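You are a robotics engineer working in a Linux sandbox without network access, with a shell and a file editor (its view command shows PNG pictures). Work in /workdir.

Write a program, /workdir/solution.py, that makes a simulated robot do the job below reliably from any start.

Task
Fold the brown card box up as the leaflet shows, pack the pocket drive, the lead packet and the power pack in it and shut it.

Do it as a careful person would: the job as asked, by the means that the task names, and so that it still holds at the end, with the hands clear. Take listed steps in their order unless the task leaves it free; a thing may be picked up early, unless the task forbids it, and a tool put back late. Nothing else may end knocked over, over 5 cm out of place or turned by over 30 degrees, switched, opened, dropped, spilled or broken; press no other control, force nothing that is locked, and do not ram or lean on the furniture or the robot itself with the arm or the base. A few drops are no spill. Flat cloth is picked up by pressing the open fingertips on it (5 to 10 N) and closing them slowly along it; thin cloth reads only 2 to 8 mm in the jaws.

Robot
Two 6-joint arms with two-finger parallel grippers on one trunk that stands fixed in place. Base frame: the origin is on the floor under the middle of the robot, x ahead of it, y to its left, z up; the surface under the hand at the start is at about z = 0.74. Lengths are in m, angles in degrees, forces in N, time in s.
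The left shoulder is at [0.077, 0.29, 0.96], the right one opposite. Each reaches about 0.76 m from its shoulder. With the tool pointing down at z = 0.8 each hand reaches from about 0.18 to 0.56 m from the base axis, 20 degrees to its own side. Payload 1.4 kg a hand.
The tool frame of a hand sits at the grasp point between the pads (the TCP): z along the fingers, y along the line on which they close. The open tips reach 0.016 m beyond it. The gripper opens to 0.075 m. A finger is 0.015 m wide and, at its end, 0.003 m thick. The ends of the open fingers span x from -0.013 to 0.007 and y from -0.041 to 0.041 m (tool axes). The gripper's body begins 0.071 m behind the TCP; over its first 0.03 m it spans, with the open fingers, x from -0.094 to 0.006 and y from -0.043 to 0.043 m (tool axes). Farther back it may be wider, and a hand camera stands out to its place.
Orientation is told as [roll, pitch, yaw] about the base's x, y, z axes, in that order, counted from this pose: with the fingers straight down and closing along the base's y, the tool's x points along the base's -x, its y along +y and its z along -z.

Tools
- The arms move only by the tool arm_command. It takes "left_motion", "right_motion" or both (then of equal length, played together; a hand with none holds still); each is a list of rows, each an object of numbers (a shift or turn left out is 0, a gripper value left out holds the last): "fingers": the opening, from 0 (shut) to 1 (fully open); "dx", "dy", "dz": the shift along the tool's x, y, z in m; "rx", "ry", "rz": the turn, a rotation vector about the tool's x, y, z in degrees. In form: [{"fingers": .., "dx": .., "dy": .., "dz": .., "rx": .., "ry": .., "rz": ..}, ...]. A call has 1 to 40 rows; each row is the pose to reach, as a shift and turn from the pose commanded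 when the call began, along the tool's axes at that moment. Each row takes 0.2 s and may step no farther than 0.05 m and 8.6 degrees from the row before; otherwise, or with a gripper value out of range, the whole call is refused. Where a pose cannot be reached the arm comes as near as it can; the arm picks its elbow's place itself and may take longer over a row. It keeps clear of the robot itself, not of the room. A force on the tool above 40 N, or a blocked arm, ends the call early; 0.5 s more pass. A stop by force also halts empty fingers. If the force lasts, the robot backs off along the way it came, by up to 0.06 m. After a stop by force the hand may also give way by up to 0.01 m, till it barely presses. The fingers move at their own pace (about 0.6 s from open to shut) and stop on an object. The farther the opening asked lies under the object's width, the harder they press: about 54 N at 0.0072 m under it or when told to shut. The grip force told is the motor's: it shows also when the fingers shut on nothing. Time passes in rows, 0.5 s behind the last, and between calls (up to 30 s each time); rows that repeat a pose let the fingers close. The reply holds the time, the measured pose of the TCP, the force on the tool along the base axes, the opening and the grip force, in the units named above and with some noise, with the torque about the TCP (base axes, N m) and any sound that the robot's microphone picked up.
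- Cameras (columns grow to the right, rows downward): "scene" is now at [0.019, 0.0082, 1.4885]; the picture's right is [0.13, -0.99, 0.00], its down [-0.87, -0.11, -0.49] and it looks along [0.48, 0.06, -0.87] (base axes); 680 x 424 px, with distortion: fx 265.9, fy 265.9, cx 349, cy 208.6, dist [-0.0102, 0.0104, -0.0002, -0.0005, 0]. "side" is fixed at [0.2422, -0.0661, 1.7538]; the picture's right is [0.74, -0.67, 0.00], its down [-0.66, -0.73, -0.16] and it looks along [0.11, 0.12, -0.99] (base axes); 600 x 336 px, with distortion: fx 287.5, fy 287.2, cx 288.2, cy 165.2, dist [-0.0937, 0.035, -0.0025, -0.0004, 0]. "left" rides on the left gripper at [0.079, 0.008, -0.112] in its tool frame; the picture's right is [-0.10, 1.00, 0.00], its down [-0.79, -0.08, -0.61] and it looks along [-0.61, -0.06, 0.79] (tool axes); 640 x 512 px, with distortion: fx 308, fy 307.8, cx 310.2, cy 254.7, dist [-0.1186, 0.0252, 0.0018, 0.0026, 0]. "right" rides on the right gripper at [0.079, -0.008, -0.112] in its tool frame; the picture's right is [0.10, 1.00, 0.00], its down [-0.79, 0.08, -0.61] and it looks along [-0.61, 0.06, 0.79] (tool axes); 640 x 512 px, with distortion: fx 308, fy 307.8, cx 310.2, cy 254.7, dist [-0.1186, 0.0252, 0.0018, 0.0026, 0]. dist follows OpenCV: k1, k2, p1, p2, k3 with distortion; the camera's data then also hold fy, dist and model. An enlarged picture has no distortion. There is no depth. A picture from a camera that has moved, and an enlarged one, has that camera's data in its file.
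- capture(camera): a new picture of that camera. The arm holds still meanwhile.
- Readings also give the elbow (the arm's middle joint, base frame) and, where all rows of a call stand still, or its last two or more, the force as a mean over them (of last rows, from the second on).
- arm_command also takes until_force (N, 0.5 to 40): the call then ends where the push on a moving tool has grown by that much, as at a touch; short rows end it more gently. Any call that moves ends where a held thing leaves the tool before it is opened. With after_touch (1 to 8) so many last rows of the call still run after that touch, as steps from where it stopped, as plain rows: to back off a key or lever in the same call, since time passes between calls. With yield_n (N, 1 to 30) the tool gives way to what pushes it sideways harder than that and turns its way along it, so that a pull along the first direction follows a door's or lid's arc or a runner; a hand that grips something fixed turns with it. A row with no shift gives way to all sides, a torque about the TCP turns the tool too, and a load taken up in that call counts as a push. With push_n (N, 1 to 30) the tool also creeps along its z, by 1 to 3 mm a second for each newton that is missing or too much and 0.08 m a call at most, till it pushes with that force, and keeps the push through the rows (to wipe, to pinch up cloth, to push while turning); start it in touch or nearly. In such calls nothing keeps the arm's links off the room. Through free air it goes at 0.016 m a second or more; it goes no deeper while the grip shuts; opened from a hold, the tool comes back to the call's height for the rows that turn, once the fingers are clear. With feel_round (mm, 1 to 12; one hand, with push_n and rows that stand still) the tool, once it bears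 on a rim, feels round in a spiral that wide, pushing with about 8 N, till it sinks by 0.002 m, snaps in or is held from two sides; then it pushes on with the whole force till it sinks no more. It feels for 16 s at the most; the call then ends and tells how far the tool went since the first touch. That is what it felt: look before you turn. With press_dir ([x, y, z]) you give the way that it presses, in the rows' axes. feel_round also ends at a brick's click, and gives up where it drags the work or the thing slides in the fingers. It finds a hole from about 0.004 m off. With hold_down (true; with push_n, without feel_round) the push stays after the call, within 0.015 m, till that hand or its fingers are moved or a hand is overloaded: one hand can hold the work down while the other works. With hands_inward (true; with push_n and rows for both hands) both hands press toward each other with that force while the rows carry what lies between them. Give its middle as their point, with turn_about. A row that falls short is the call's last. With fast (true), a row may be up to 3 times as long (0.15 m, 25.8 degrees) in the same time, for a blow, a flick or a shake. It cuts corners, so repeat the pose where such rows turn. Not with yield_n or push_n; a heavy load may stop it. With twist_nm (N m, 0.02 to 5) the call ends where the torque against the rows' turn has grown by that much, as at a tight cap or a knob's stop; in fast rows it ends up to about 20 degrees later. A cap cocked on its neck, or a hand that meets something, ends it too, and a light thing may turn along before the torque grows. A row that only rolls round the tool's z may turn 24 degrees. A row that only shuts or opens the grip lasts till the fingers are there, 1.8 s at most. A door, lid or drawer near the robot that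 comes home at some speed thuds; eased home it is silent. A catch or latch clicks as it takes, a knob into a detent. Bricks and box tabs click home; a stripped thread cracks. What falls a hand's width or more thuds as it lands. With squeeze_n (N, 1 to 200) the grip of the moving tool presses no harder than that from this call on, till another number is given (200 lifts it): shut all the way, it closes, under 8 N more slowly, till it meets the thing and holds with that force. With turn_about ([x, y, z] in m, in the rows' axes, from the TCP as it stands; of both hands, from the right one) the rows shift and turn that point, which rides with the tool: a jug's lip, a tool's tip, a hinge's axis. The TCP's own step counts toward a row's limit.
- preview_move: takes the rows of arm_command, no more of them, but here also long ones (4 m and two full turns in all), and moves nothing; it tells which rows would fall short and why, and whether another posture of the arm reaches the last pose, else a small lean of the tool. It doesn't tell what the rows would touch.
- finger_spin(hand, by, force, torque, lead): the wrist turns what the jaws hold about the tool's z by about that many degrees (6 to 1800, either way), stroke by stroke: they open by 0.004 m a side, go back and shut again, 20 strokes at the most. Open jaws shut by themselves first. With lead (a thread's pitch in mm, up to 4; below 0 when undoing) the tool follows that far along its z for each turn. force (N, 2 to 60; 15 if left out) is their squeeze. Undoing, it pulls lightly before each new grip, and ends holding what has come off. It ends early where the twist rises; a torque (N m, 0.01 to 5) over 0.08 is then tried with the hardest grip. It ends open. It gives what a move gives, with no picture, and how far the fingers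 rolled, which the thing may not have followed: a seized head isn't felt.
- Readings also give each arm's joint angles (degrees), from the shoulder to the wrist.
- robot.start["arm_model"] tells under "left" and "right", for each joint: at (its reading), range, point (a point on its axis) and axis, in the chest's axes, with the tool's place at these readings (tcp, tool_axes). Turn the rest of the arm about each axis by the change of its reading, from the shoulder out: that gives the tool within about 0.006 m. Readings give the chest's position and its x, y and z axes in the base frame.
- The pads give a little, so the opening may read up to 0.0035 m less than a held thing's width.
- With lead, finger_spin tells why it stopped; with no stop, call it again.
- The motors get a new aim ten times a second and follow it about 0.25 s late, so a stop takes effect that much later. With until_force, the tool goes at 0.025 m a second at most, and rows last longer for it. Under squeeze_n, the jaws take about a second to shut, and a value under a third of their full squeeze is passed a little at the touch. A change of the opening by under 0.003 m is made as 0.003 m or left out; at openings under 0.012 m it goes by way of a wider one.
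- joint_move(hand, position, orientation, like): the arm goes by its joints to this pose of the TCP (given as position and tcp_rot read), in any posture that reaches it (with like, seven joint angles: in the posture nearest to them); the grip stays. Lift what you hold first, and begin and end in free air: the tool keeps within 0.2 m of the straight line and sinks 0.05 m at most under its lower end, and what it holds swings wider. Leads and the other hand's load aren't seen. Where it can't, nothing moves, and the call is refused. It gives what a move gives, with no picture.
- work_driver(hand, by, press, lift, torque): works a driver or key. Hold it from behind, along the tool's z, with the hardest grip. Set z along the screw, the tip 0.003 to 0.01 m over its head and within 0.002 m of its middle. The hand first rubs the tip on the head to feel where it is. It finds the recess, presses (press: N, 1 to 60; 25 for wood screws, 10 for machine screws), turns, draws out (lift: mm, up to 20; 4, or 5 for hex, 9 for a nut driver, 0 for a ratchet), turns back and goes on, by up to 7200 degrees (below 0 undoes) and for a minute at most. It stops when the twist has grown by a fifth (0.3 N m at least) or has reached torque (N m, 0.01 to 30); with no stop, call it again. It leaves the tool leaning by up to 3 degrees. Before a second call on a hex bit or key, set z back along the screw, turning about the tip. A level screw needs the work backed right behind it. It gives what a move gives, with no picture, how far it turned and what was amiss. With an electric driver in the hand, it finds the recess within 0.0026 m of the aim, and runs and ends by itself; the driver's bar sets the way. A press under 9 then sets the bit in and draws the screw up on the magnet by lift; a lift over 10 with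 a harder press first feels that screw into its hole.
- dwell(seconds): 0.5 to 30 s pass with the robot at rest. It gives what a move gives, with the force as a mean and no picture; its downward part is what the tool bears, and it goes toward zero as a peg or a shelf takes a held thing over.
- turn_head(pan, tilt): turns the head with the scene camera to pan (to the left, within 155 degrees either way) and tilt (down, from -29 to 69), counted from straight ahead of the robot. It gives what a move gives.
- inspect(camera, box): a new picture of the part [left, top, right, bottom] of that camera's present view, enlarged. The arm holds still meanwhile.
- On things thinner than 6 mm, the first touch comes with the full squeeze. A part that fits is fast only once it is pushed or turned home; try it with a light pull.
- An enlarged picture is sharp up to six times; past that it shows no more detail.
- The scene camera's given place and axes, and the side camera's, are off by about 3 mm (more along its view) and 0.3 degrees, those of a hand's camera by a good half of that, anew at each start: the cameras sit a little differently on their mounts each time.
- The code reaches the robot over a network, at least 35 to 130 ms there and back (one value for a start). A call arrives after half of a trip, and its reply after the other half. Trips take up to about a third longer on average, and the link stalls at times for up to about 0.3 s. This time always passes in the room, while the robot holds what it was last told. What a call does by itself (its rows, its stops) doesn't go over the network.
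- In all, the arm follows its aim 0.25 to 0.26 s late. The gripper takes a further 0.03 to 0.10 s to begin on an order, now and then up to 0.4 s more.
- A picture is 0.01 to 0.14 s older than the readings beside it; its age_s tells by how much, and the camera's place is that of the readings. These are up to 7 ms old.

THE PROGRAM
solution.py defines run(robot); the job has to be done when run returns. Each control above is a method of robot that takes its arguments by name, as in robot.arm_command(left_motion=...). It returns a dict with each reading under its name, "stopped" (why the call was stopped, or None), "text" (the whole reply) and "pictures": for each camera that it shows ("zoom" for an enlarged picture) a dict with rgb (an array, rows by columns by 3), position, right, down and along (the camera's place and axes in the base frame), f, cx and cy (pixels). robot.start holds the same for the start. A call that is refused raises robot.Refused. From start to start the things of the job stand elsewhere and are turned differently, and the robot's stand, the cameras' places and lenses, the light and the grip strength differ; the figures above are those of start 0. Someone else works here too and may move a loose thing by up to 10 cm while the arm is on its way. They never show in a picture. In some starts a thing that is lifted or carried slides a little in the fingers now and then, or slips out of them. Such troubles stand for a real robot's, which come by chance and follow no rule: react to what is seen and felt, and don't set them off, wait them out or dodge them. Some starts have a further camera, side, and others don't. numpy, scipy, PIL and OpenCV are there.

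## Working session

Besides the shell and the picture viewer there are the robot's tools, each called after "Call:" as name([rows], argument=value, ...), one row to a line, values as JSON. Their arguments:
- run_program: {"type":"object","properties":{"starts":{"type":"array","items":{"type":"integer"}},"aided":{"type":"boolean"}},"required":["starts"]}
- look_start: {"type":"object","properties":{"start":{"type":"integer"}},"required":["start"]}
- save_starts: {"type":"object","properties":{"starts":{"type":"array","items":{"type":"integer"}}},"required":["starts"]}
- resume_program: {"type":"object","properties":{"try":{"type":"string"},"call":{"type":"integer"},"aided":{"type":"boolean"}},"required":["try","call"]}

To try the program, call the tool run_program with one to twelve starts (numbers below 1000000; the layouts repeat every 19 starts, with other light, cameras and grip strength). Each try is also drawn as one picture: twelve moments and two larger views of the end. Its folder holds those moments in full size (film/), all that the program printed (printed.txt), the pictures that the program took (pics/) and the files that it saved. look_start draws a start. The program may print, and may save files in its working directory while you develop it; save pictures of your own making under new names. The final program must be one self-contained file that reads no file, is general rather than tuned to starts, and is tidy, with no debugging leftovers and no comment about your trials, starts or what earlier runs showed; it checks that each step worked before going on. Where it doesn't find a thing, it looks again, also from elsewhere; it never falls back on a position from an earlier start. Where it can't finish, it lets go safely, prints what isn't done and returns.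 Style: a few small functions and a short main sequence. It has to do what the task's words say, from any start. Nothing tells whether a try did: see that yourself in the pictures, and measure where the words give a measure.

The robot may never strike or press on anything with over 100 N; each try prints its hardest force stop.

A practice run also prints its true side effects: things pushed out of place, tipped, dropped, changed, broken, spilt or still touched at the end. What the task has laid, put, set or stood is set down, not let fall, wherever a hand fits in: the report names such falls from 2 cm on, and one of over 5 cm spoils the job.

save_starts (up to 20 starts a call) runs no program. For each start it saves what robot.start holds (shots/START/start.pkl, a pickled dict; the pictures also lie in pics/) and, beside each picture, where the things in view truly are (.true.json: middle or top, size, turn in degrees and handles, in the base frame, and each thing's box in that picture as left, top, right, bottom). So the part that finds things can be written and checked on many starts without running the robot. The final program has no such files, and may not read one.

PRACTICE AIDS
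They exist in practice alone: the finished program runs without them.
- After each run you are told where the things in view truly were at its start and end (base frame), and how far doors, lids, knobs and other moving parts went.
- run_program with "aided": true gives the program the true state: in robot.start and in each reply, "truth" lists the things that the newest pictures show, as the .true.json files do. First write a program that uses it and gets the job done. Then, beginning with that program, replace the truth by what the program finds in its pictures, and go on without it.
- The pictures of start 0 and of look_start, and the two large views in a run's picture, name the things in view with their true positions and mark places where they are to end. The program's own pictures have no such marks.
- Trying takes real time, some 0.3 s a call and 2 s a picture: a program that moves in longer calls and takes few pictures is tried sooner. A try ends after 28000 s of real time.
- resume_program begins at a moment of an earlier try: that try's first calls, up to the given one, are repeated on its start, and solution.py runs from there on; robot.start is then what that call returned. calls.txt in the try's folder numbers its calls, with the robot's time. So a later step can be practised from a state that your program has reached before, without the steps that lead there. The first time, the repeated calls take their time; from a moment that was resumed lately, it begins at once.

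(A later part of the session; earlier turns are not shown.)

Call:
run_program(starts=[20,21,22,24,28,32], aided=true)

```text
start 20: the program ran to its end; ended at 1020 s after 455 calls; force stops 0; side effects: none; picture: runs/064_start20/film.png
truly, at the start (base frame, m): brown card box middle [0.32, 0.042, 0.741], turned -101.0 degrees; pocket drive middle [0.287, -0.222, 0.748], turned -3.0 degrees; brown card box inside top [0.322, 0.042, 0.743], turned -101.0 degrees; lead packet middle [0.518, -0.22, 0.751], turned -65.0 degrees; power pack middle [0.487, 0.214, 0.753], turned -108.0 degrees; brown card box left side middle [0.342, 0.158, 0.741], turned to 0.0 degrees (shut 90.0, open 0.0); brown card box left front ear middle [0.246, 0.176, 0.741], turned to -0.0 degrees (shut 90.0, open 0.0); brown card box front wall middle [0.226, 0.06, 0.741], turned to -0.0 degrees (shut 90.0, open 0.0); brown card box left back ear middle [0.436, 0.14, 0.741], turned to 0.0 degrees (shut 90.0, open 0.0); brown card box wall top middle [0.202, 0.064, 0.741], turned to -0.0 degrees (shut 90.0, open 0.0); brown card box back wall middle [0.415, 0.024, 0.741], turned to -0.0 degrees (shut 90.0, open 0.0); brown card box inner wall middle [0.178, 0.069, 0.741], turned to 0.0 degrees (shut 90.0, open 0.0); brown card box right side middle [0.299, -0.074, 0.741], turned to 0.0 degrees (shut 90.0, open 0.0); blue usb lead middle [0.355, 0.315, 0.743]; brown card box right back ear middle [0.392, -0.091, 0.741], turned to 0.0 degrees (shut 90.0, open 0.0); brown card box left lid wing middle [0.526, 0.114, 0.741], turned to 0.0 degrees (shut 90.0, open 0.0)
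truly, at the end (base frame, m): brown card box middle [0.322, -0.254, 0.741], turned -54.0 degrees; pocket drive middle [0.359, -0.288, 0.751], turned 36.0 degrees; brown card box inside top [0.323, -0.253, 0.743], turned -54.0 degrees; lead packet middle [0.296, -0.201, 0.754], turned 37.0 degrees; power pack middle [0.397, 0.243, 0.753], turned -165.0 degrees; brown card box wall top middle [0.264, -0.296, 0.785], turned to 85.5 degrees (shut 90.0, open 0.0); brown card box inner wall middle [0.267, -0.293, 0.764], turned to 93.5 degrees (shut 90.0, open 0.0); brown card box front wall middle [0.261, -0.298, 0.763], turned to 89.3 degrees (shut 90.0, open 0.0); brown card box right front ear middle [0.305, -0.352, 0.763], turned to 89.5 degrees (shut 90.0, open 0.0); brown card box left front ear middle [0.223, -0.239, 0.764], turned to 89.5 degrees (shut 90.0, open 0.0); brown card box right side middle [0.378, -0.332, 0.763], turned to 90.0 degrees (shut 90.0, open 0.0); brown card box left side middle [0.264, -0.175, 0.763], turned to 88.8 degrees (shut 90.0, open 0.0); brown card box right lid wing middle [0.502, -0.237, 0.824], turned to 86.9 degrees (shut 90.0, open 0.0); brown card box right back ear middle [0.422, -0.269, 0.763], turned to 86.5 degrees (shut 90.0, open 0.0); blue usb lead middle [0.355, 0.315, 0.743]; brown card box lid flap middle [0.493, -0.129, 0.868], turned to 73.4 degrees (shut 90.0, open 0.0)
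truly, parts that move: brown card box left side turns from 90 (shut) to 0 (open) degrees: 0 at the start, -9.1 to 92.2 on the way, 88.8 at the end; brown card box left front ear turns from 90 (shut) to 0 (open) degrees: -0 at the start, -0 to 154.4 on the way, 89.5 at the end; brown card box front wall turns from 90 (shut) to 0 (open) degrees: -0 at the start, -1.8 to 90.1 on the way, 89.3 at the end; brown card box left back ear turns from 90 (shut) to 0 (open) degrees: 0 at the start, 0 to 158.4 on the way, 91 at the end; brown card box wall top turns from 90 (shut) to 0 (open) degrees: -0 at the start, -4 to 97.2 on the way, 85.5 at the end; brown card box back wall turns from 90 (shut) to 0 (open) degrees: -0 at the start, -0.9 to 90.6 on the way, 37.8 at the end; brown card box inner wall turns from 90 (shut) to 0 (open) degrees: 0 at the start, 0 to 110.1 on the way, 93.5 at the end; brown card box right side turns from 90 (shut) to 0 (open) degrees: 0 at the start, 0 to 143.9 on the way, 90 at the end
RESULT False ['pack the power pack'] clicks 1 ['the power pack has moved', 'the power pack has moved', 'the power pack has moved', 'the lead packet is not in the fingers', 'the power pack has moved', 'the power pack has moved', 'the power pack has moved', 'the box is not in view']

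start 21: the program ran to its end; ended at 300 s after 154 calls; force stops 3, the hardest at 47 N; side effects: none; picture: runs/064_start21/film.png
truly, at the start (base frame, m): brown card box middle [0.31, -0.031, 0.741], turned -88.0 degrees; pocket drive middle [0.456, -0.272, 0.748], turned -26.0 degrees; brown card box inside top [0.312, -0.031, 0.743], turned -88.0 degrees; lead packet middle [0.261, -0.271, 0.751], turned -156.0 degrees; power pack middle [0.306, 0.197, 0.753], turned 28.0 degrees; brown card box right side middle [0.314, -0.149, 0.741], turned to 0.0 degrees (shut 90.0, open 0.0); brown card box left side middle [0.307, 0.087, 0.741], turned to 0.0 degrees (shut 90.0, open 0.0); brown card box left front ear middle [0.209, 0.084, 0.741], turned to -0.0 degrees (shut 90.0, open 0.0); brown card box right back ear middle [0.409, -0.146, 0.741], turned to 0.0 degrees (shut 90.0, open 0.0); brown card box right front ear middle [0.216, -0.152, 0.741], turned to -0.0 degrees (shut 90.0, open 0.0); brown card box front wall middle [0.214, -0.034, 0.741], turned to -0.0 degrees (shut 90.0, open 0.0); brown card box wall top middle [0.19, -0.034, 0.741], turned to -0.0 degrees (shut 90.0, open 0.0); brown card box left back ear middle [0.402, 0.09, 0.741], turned to 0.0 degrees (shut 90.0, open 0.0); brown card box inner wall middle [0.165, -0.035, 0.741], turned to 0.0 degrees (shut 90.0, open 0.0); brown card box back wall middle [0.406, -0.028, 0.741], turned to -0.0 degrees (shut 90.0, open 0.0); brown card box right lid wing middle [0.502, -0.134, 0.741], turned to 0.0 degrees (shut 90.0, open 0.0)
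truly, at the end (base frame, m): brown card box middle [0.309, -0.034, 0.742], turned -88.0 degrees; pocket drive middle [0.558, -0.295, 0.748], turned -2.0 degrees; brown card box inside top [0.311, -0.034, 0.743], turned -88.0 degrees; lead packet middle [0.325, -0.27, 0.751], turned -165.0 degrees; power pack middle [0.306, 0.197, 0.753], turned 28.0 degrees; blue usb lead middle [0.355, 0.265, 0.743]; red usb lead middle [0.355, 0.307, 0.743]; blue usb plug middle [0.2, 0.278, 0.744], turned -90.0 degrees; red usb plug middle [0.2, 0.32, 0.744], turned -90.0 degrees; usb hub middle [0.273, 0.45, 0.764], turned -90.0 degrees; brown card box right side middle [0.313, -0.152, 0.743], turned to 3.2 degrees (shut 90.0, open 0.0); drive bank middle [0.412, 0.45, 0.785], turned -90.0 degrees; brown card box right front ear middle [0.215, -0.155, 0.743], turned to 0.7 degrees (shut 90.0, open 0.0); brown card box right back ear middle [0.408, -0.149, 0.743], turned to 0.7 degrees (shut 90.0, open 0.0); brown card box left back ear middle [0.38, 0.086, 0.766], turned to 80.7 degrees (shut 90.0, open 0.0); brown card box left side middle [0.305, 0.084, 0.742], turned to 0.8 degrees (shut 90.0, open 0.0)
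truly, parts that move: brown card box right side turns from 90 (shut) to 0 (open) degrees: 0 at the start, 0 to 12.2 on the way, 3.2 at the end; brown card box left side turns from 90 (shut) to 0 (open) degrees: 0 at the start, -6.4 to 10.1 on the way, 0.8 at the end; brown card box left front ear turns from 90 (shut) to 0 (open) degrees: -0 at the start, -0 to 0.8 on the way, 0.6 at the end; brown card box right back ear turns from 90 (shut) to 0 (open) degrees: 0 at the start, 0 to 1.2 on the way, 0.7 at the end; brown card box right front ear turns from 90 (shut) to 0 (open) degrees: -0 at the start, -0 to 5.7 on the way, 0.7 at the end; brown card box front wall turns from 90 (shut) to 0 (open) degrees: -0 at the start, -4.1 to 1.1 on the way, -4 at the end; brown card box wall top turns from 90 (shut) to 0 (open) degrees: -0 at the start, -0.7 to 2.9 on the way, 2.9 at the end; brown card box left back ear turns from 90 (shut) to 0 (open) degrees: 0 at the start, 0 to 162.3 on the way, 80.7 at the end
RESULT False ['fold the right side'] clicks 0 ['the lead packet has moved', 'the lead packet is not in the fingers', 'the lead packet is not in the fingers', 'a hand was stopped: stopped in row 5 (right hand): the force', 'something blocks the left hand', 'a hand was stopped: stopped in row 15 (right hand): the force', 'a hand was stopped: stopped in row 16 (right hand): the force', 'the right side does not stay folded']

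start 22: the program ran to its end; ended at 655 s after 279 calls; force stops 0; side effects: kit box front is still touched; kit box inner is still touched; picture: runs/064_start22/film.png
truly, at the start (base frame, m): brown card box middle [0.48, -0.101, 0.741], turned -102.0 degrees; pocket drive middle [0.373, -0.311, 0.748], turned -56.0 degrees; brown card box inside top [0.481, -0.101, 0.743], turned -102.0 degrees; lead packet middle [0.541, -0.316, 0.751], turned -178.0 degrees; power pack middle [0.539, 0.113, 0.753], turned -101.0 degrees; brown card box inner wall middle [0.338, -0.07, 0.741], turned to 0.0 degrees (shut 90.0, open 0.0); brown card box left front ear middle [0.409, 0.035, 0.741], turned to -0.0 degrees (shut 90.0, open 0.0); brown card box wall top middle [0.362, -0.075, 0.741], turned to -0.0 degrees (shut 90.0, open 0.0); brown card box right front ear middle [0.359, -0.195, 0.741], turned to -0.0 degrees (shut 90.0, open 0.0); brown card box front wall middle [0.386, -0.08, 0.741], turned to -0.0 degrees (shut 90.0, open 0.0); brown card box right side middle [0.455, -0.216, 0.741], turned to 0.0 degrees (shut 90.0, open 0.0); blue usb plug middle [0.35, 0.228, 0.744], turned -90.0 degrees; brown card box left side middle [0.505, 0.015, 0.741], turned to 0.0 degrees (shut 90.0, open 0.0); red usb plug middle [0.35, 0.27, 0.744], turned -90.0 degrees; brown card box right back ear middle [0.548, -0.236, 0.741], turned to 0.0 degrees (shut 90.0, open 0.0); blue usb lead middle [0.505, 0.215, 0.743]
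truly, at the end (base frame, m): brown card box middle [0.38, -0.283, 1.005], turned -118.0 degrees; pocket drive middle [0.426, -0.345, 0.748], turned 0.0 degrees; brown card box inside top [0.381, -0.284, 1.006], turned -118.0 degrees; lead packet middle [0.539, -0.319, 0.751], turned -179.0 degrees; power pack middle [0.539, 0.113, 0.753], turned -101.0 degrees; brown card box wall top middle [0.31, -0.265, 1.047], turned to 69.6 degrees (shut 90.0, open 0.0); brown card box inner wall middle [0.316, -0.259, 1.028], turned to 110.4 degrees (shut 90.0, open 0.0); brown card box front wall middle [0.311, -0.255, 1.026], turned to 90.0 degrees (shut 90.0, open 0.0); brown card box right front ear middle [0.283, -0.314, 1.0], turned to 89.6 degrees (shut 90.0, open 0.0); brown card box left front ear middle [0.345, -0.2, 1.053], turned to 89.6 degrees (shut 90.0, open 0.0); brown card box right side middle [0.334, -0.369, 0.988], turned to 88.1 degrees (shut 90.0, open 0.0); brown card box left side middle [0.419, -0.211, 1.062], turned to 88.1 degrees (shut 90.0, open 0.0); brown card box right back ear middle [0.409, -0.385, 0.997], turned to 82.2 degrees (shut 90.0, open 0.0); brown card box back wall middle [0.465, -0.328, 1.004], turned to -0.7 degrees (shut 90.0, open 0.0); brown card box left back ear middle [0.471, -0.265, 1.053], turned to 90.1 degrees (shut 90.0, open 0.0); brown card box lid middle [0.545, -0.371, 1.002], turned to 0.0 degrees (shut 90.0, open 0.0)
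truly, parts that move: brown card box inner wall turns from 90 (shut) to 0 (open) degrees: 0 at the start, 0 to 110.4 on the way, 110.4 at the end; brown card box left front ear turns from 90 (shut) to 0 (open) degrees: -0 at the start, -0 to 154.1 on the way, 89.6 at the end; brown card box wall top turns from 90 (shut) to 0 (open) degrees: -0 at the start, -0 to 97 on the way, 69.6 at the end; brown card box right front ear turns from 90 (shut) to 0 (open) degrees: -0 at the start, -18.7 to 131.1 on the way, 89.6 at the end; brown card box front wall turns from 90 (shut) to 0 (open) degrees: -0 at the start, -0 to 90.3 on the way, 90 at the end; brown card box right side turns from 90 (shut) to 0 (open) degrees: 0 at the start, 0 to 142.7 on the way, 88.1 at the end; brown card box left side turns from 90 (shut) to 0 (open) degrees: 0 at the start, -9.8 to 92.2 on the way, 88.1 at the end; brown card box right back ear turns from 90 (shut) to 0 (open) degrees: 0 at the start, -18.7 to 150.3 on the way, 82.2 at the end
RESULT False ['fold the back wall'] clicks 0 ['the lead packet has moved', 'the power pack has moved', 'the lead packet has moved', 'the power pack has moved', 'the lead packet has moved', 'the power pack has moved', 'a hand was stopped: row 4 (row 4: the arm would meet the othe', 'the box is not in view']

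start 24: the program ran to its end; ended at 540 s after 264 calls; force stops 0; side effects: none; picture: runs/064_start24/film.png
truly, at the start (base frame, m): brown card box middle [0.39, -0.028, 0.741], turned -98.0 degrees; pocket drive middle [0.297, -0.254, 0.748], turned 151.0 degrees; brown card box inside top [0.392, -0.028, 0.743], turned -98.0 degrees; lead packet middle [0.495, -0.249, 0.751], turned 161.0 degrees; power pack middle [0.561, 0.122, 0.753], turned 55.0 degrees; brown card box wall top middle [0.271, -0.011, 0.741], turned to -0.0 degrees (shut 90.0, open 0.0); brown card box inner wall middle [0.247, -0.007, 0.741], turned to 0.0 degrees (shut 90.0, open 0.0); brown card box left front ear middle [0.311, 0.103, 0.741], turned to -0.0 degrees (shut 90.0, open 0.0); brown card box front wall middle [0.296, -0.014, 0.741], turned to -0.0 degrees (shut 90.0, open 0.0); brown card box left side middle [0.408, 0.089, 0.741], turned to 0.0 degrees (shut 90.0, open 0.0); brown card box right front ear middle [0.277, -0.131, 0.741], turned to -0.0 degrees (shut 90.0, open 0.0); brown card box right side middle [0.373, -0.145, 0.741], turned to 0.0 degrees (shut 90.0, open 0.0); blue usb plug middle [0.25, 0.278, 0.744], turned -90.0 degrees; brown card box left back ear middle [0.502, 0.075, 0.741], turned to 0.0 degrees (shut 90.0, open 0.0); brown card box back wall middle [0.485, -0.042, 0.741], turned to -0.0 degrees (shut 90.0, open 0.0); blue usb lead middle [0.405, 0.265, 0.743]
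truly, at the end (base frame, m): brown card box middle [0.407, -0.039, 0.742], turned -92.0 degrees; pocket drive middle [0.376, -0.293, 0.748], turned 180.0 degrees; brown card box inside top [0.408, -0.039, 0.743], turned -92.0 degrees; lead packet middle [0.494, -0.253, 0.751], turned 160.0 degrees; power pack middle [0.558, 0.122, 0.753], turned 53.0 degrees; blue usb plug middle [0.25, 0.278, 0.744], turned -90.0 degrees; red usb plug middle [0.25, 0.32, 0.744], turned -90.0 degrees; blue usb lead middle [0.405, 0.265, 0.743]; red usb lead middle [0.405, 0.307, 0.743]; brown card box right front ear middle [0.328, -0.111, 0.767], turned to 77.2 degrees (shut 90.0, open 0.0); usb hub middle [0.323, 0.45, 0.764], turned -90.0 degrees; brown card box right side middle [0.404, -0.139, 0.763], turned to 80.1 degrees (shut 90.0, open 0.0); drive bank middle [0.462, 0.45, 0.785], turned -90.0 degrees; brown card box left front ear middle [0.338, 0.054, 0.776], turned to 87.7 degrees (shut 90.0, open 0.0); brown card box right back ear middle [0.477, -0.117, 0.767], turned to 85.5 degrees (shut 90.0, open 0.0); brown card box inner wall middle [0.268, -0.035, 0.77], turned to 0.0 degrees (shut 90.0, open 0.0)
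truly, parts that move: brown card box wall top turns from 90 (shut) to 0 (open) degrees: -0 at the start, -0 to 0.3 on the way, 0.3 at the end; brown card box inner wall turns from 90 (shut) to 0 (open) degrees: 0 at the start, 0 to 0 on the way, 0 at the end; brown card box left front ear turns from 90 (shut) to 0 (open) degrees: -0 at the start, -0 to 151.7 on the way, 87.7 at the end; brown card box front wall turns from 90 (shut) to 0 (open) degrees: -0 at the start, -0 to 46.7 on the way, 23.4 at the end; brown card box left side turns from 90 (shut) to 0 (open) degrees: 0 at the start, -8.1 to 92.3 on the way, 46.8 at the end; brown card box right front ear turns from 90 (shut) to 0 (open) degrees: -0 at the start, -14.8 to 134.9 on the way, 77.2 at the end; brown card box right side turns from 90 (shut) to 0 (open) degrees: 0 at the start, 0 to 141.5 on the way, 80.1 at the end; brown card box left back ear turns from 90 (shut) to 0 (open) degrees: 0 at the start, 0 to 161.8 on the way, 90.2 at the end
RESULT False ['fold the wall top'] clicks 0 ['the power pack has moved', 'the lead packet has moved', 'the power pack has moved', 'the lead packet has moved', 'the power pack has moved', 'the lead packet has moved', 'the hands have no clear way to the inner wall', 'the hands have no clear way to the inner wall', 'the hands have no clear way to the inner wall', 'the hands have no clear way to the inner wall', 'the wall top does not stay folded']

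start 28: the program ran to its end; ended at 421 s after 204 calls; force stops 0; side effects: none; picture: runs/064_start28/film.png
truly, at the start (base frame, m): brown card box middle [0.342, -0.055, 0.741], turned -105.0 degrees; pocket drive middle [0.334, -0.317, 0.748], turned -153.0 degrees; brown card box inside top [0.344, -0.055, 0.743], turned -105.0 degrees; lead packet middle [0.471, -0.325, 0.751], turned 11.0 degrees; power pack middle [0.466, 0.149, 0.753], turned -114.0 degrees; brown card box front wall middle [0.25, -0.03, 0.741], turned to -0.0 degrees (shut 90.0, open 0.0); brown card box wall top middle [0.226, -0.023, 0.741], turned to -0.0 degrees (shut 90.0, open 0.0); brown card box right side middle [0.311, -0.169, 0.741], turned to 0.0 degrees (shut 90.0, open 0.0); brown card box left front ear middle [0.279, 0.085, 0.741], turned to -0.0 degrees (shut 90.0, open 0.0); brown card box inner wall middle [0.202, -0.017, 0.741], turned to 0.0 degrees (shut 90.0, open 0.0); brown card box right back ear middle [0.403, -0.194, 0.741], turned to 0.0 degrees (shut 90.0, open 0.0); brown card box left side middle [0.374, 0.059, 0.741], turned to 0.0 degrees (shut 90.0, open 0.0); brown card box right front ear middle [0.217, -0.143, 0.741], turned to -0.0 degrees (shut 90.0, open 0.0); brown card box right lid wing middle [0.496, -0.209, 0.741], turned to 0.0 degrees (shut 90.0, open 0.0); brown card box back wall middle [0.435, -0.08, 0.741], turned to -0.0 degrees (shut 90.0, open 0.0); brown card box left back ear middle [0.465, 0.033, 0.741], turned to 0.0 degrees (shut 90.0, open 0.0)
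truly, at the end (base frame, m): brown card box middle [0.361, -0.063, 0.742], turned -98.0 degrees; pocket drive middle [0.441, -0.341, 0.748], turned -179.0 degrees; brown card box inside top [0.363, -0.064, 0.743], turned -98.0 degrees; lead packet middle [0.561, -0.34, 0.751], turned 1.0 degrees; power pack middle [0.472, 0.146, 0.753], turned -117.0 degrees; usb hub middle [0.273, 0.4, 0.764], turned -90.0 degrees; red usb lead middle [0.355, 0.257, 0.743]; brown card box right side middle [0.347, -0.161, 0.763], turned to 84.8 degrees (shut 90.0, open 0.0); brown card box right front ear middle [0.25, -0.153, 0.762], turned to -12.1 degrees (shut 90.0, open 0.0); drive bank middle [0.412, 0.4, 0.785], turned -90.0 degrees; blue usb lead middle [0.355, 0.215, 0.743]; red usb plug middle [0.2, 0.27, 0.744], turned -90.0 degrees; blue usb plug middle [0.2, 0.228, 0.744], turned -90.0 degrees; brown card box right back ear middle [0.441, -0.176, 0.763], turned to -3.9 degrees (shut 90.0, open 0.0); red usb plug middle [0.51, 0.27, 0.744], turned -90.0 degrees; brown card box left front ear middle [0.28, 0.067, 0.743], turned to 0.0 degrees (shut 90.0, open 0.0)
truly, parts that move: brown card box front wall turns from 90 (shut) to 0 (open) degrees: -0 at the start, -0 to 1.1 on the way, 0.3 at the end; brown card box wall top turns from 90 (shut) to 0 (open) degrees: -0 at the start, -0 to -0 on the way, -0 at the end; brown card box right side turns from 90 (shut) to 0 (open) degrees: 0 at the start, 0 to 146.6 on the way, 84.8 at the end; brown card box left front ear turns from 90 (shut) to 0 (open) degrees: -0 at the start, -0 to -0 on the way, 0 at the end; brown card box inner wall turns from 90 (shut) to 0 (open) degrees: 0 at the start, 0 to 0 on the way,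 -0 at the end; brown card box right back ear turns from 90 (shut) to 0 (open) degrees: 0 at the start, -27.9 to 2.5 on the way, -3.9 at the end; brown card box left side turns from 90 (shut) to 0 (open) degrees: 0 at the start, -9.8 to 5.3 on the way, 3.1 at the end; brown card box right front ear turns from 90 (shut) to 0 (open) degrees: -0 at the start, -27.9 to 0.3 on the way, -12.1 at the end
RESULT False ['fold the right back ear'] clicks 0 ['the power pack has moved', 'the pocket drive has moved', 'the power pack has moved', 'the power pack has moved', 'the right back ear does not stay folded']

start 32: the program ran to its end; ended at 658 s after 290 calls; force stops 0; side effects: kit box front is still touched; kit box inner is still touched; kit box left dust is still touched; kit box left side is still touched; picture: runs/064_start32/film.png
truly, at the start (base frame, m): brown card box middle [0.417, 0.084, 0.741], turned -81.0 degrees; pocket drive middle [0.426, -0.117, 0.748], turned 98.0 degrees; brown card box inside top [0.419, 0.084, 0.743], turned -81.0 degrees; lead packet middle [0.612, -0.09, 0.751], turned -21.0 degrees; power pack middle [0.603, 0.322, 0.753], turned 16.0 degrees; brown card box left side middle [0.399, 0.201, 0.741], turned to 0.0 degrees (shut 90.0, open 0.0); brown card box left front ear middle [0.302, 0.186, 0.741], turned to -0.0 degrees (shut 90.0, open 0.0); brown card box front wall middle [0.322, 0.069, 0.741], turned to -0.0 degrees (shut 90.0, open 0.0); brown card box wall top middle [0.298, 0.065, 0.741], turned to -0.0 degrees (shut 90.0, open 0.0); brown card box left back ear middle [0.493, 0.215, 0.741], turned to 0.0 degrees (shut 90.0, open 0.0); brown card box inner wall middle [0.273, 0.062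, 0.741], turned to 0.0 degrees (shut 90.0, open 0.0); brown card box back wall middle [0.512, 0.098, 0.741], turned to -0.0 degrees (shut 90.0, open 0.0); brown card box right side middle [0.435, -0.033, 0.741], turned to 0.0 degrees (shut 90.0, open 0.0); brown card box right front ear middle [0.338, -0.048, 0.741], turned to -0.0 degrees (shut 90.0, open 0.0); brown card box left lid wing middle [0.587, 0.219, 0.741], turned to 0.0 degrees (shut 90.0, open 0.0); brown card box lid middle [0.601, 0.112, 0.741], turned to 0.0 degrees (shut 90.0, open 0.0)
truly, at the end (base frame, m): brown card box middle [0.236, -0.248, 0.992], turned 60.0 degrees; pocket drive middle [0.451, -0.143, 0.748], turned 180.0 degrees; brown card box inside top [0.234, -0.248, 0.993], turned 60.0 degrees; lead packet middle [0.609, -0.095, 0.751], turned -20.0 degrees; power pack middle [0.599, 0.326, 0.753], turned 15.0 degrees; brown card box inner wall middle [0.287, -0.295, 1.01], turned to 109.0 degrees (shut 90.0, open 0.0); brown card box front wall middle [0.293, -0.297, 1.008], turned to 89.9 degrees (shut 90.0, open 0.0); brown card box wall top middle [0.283, -0.308, 1.025], turned to 71.2 degrees (shut 90.0, open 0.0); brown card box right front ear middle [0.317, -0.249, 1.053], turned to 89.6 degrees (shut 90.0, open 0.0); brown card box right side middle [0.267, -0.195, 1.071], turned to 88.2 degrees (shut 90.0, open 0.0); brown card box left front ear middle [0.264, -0.341, 0.963], turned to 89.6 degrees (shut 90.0, open 0.0); brown card box left side middle [0.192, -0.324, 0.946], turned to 89.9 degrees (shut 90.0, open 0.0); brown card box right back ear middle [0.195, -0.176, 1.056], turned to 87.5 degrees (shut 90.0, open 0.0); brown card box back wall middle [0.154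, -0.199, 0.991], turned to -2.9 degrees (shut 90.0, open 0.0); brown card box left back ear middle [0.14, -0.272, 0.962], turned to 91.0 degrees (shut 90.0, open 0.0); brown card box lid middle [0.077, -0.151, 0.987], turned to -0.7 degrees (shut 90.0, open 0.0)
truly, parts that move: brown card box left side turns from 90 (shut) to 0 (open) degrees: 0 at the start, -9.7 to 92.2 on the way, 89.9 at the end; brown card box left front ear turns from 90 (shut) to 0 (open) degrees: -0 at the start, -0 to 154.1 on the way, 89.6 at the end; brown card box front wall turns from 90 (shut) to 0 (open) degrees: -0 at the start, -0 to 90.3 on the way, 89.9 at the end; brown card box wall top turns from 90 (shut) to 0 (open) degrees: -0 at the start, -0 to 96.8 on the way, 71.2 at the end; brown card box left back ear turns from 90 (shut) to 0 (open) degrees: 0 at the start, 0 to 158.9 on the way, 91 at the end; brown card box inner wall turns from 90 (shut) to 0 (open) degrees: 0 at the start, 0 to 110.4 on the way, 109 at the end; brown card box back wall turns from 90 (shut) to 0 (open) degrees: -0 at the start, -2.9 to 11.8 on the way, -2.9 at the end; brown card box right side turns from 90 (shut) to 0 (open) degrees: 0 at the start, 0 to 142.2 on the way, 88.2 at the end
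RESULT False ['fold the back wall'] clicks 0 ['the lead packet has moved', 'the power pack has moved', 'the lead packet has moved', 'the power pack has moved', 'the lead packet has moved', 'the power pack has moved', 'the box is not in view']
```

```bash
cd /workdir; ls runs | tail -12; wc -l dev/src/*.py; wc -l runs/064_start*/log.txt
```

```text
058_start13
059_start13
060_start13
061_start13
062_start13
063_start0
064_start20
064_start21
064_start22
064_start24
064_start28
064_start32
  182 dev/src/10_geometry.py
  133 dev/src/20_arm.py
  253 dev/src/30_rig.py
  388 dev/src/40_vision.py
  674 dev/src/50_skills.py
  297 dev/src/60_main.py
 1927 total
  185 runs/064_start20/log.txt
   66 runs/064_start21/log.txt
  121 runs/064_start22/log.txt
  107 runs/064_start24/log.txt
   77 runs/064_start28/log.txt
  117 runs/064_start32/log.txt
  673 total
```

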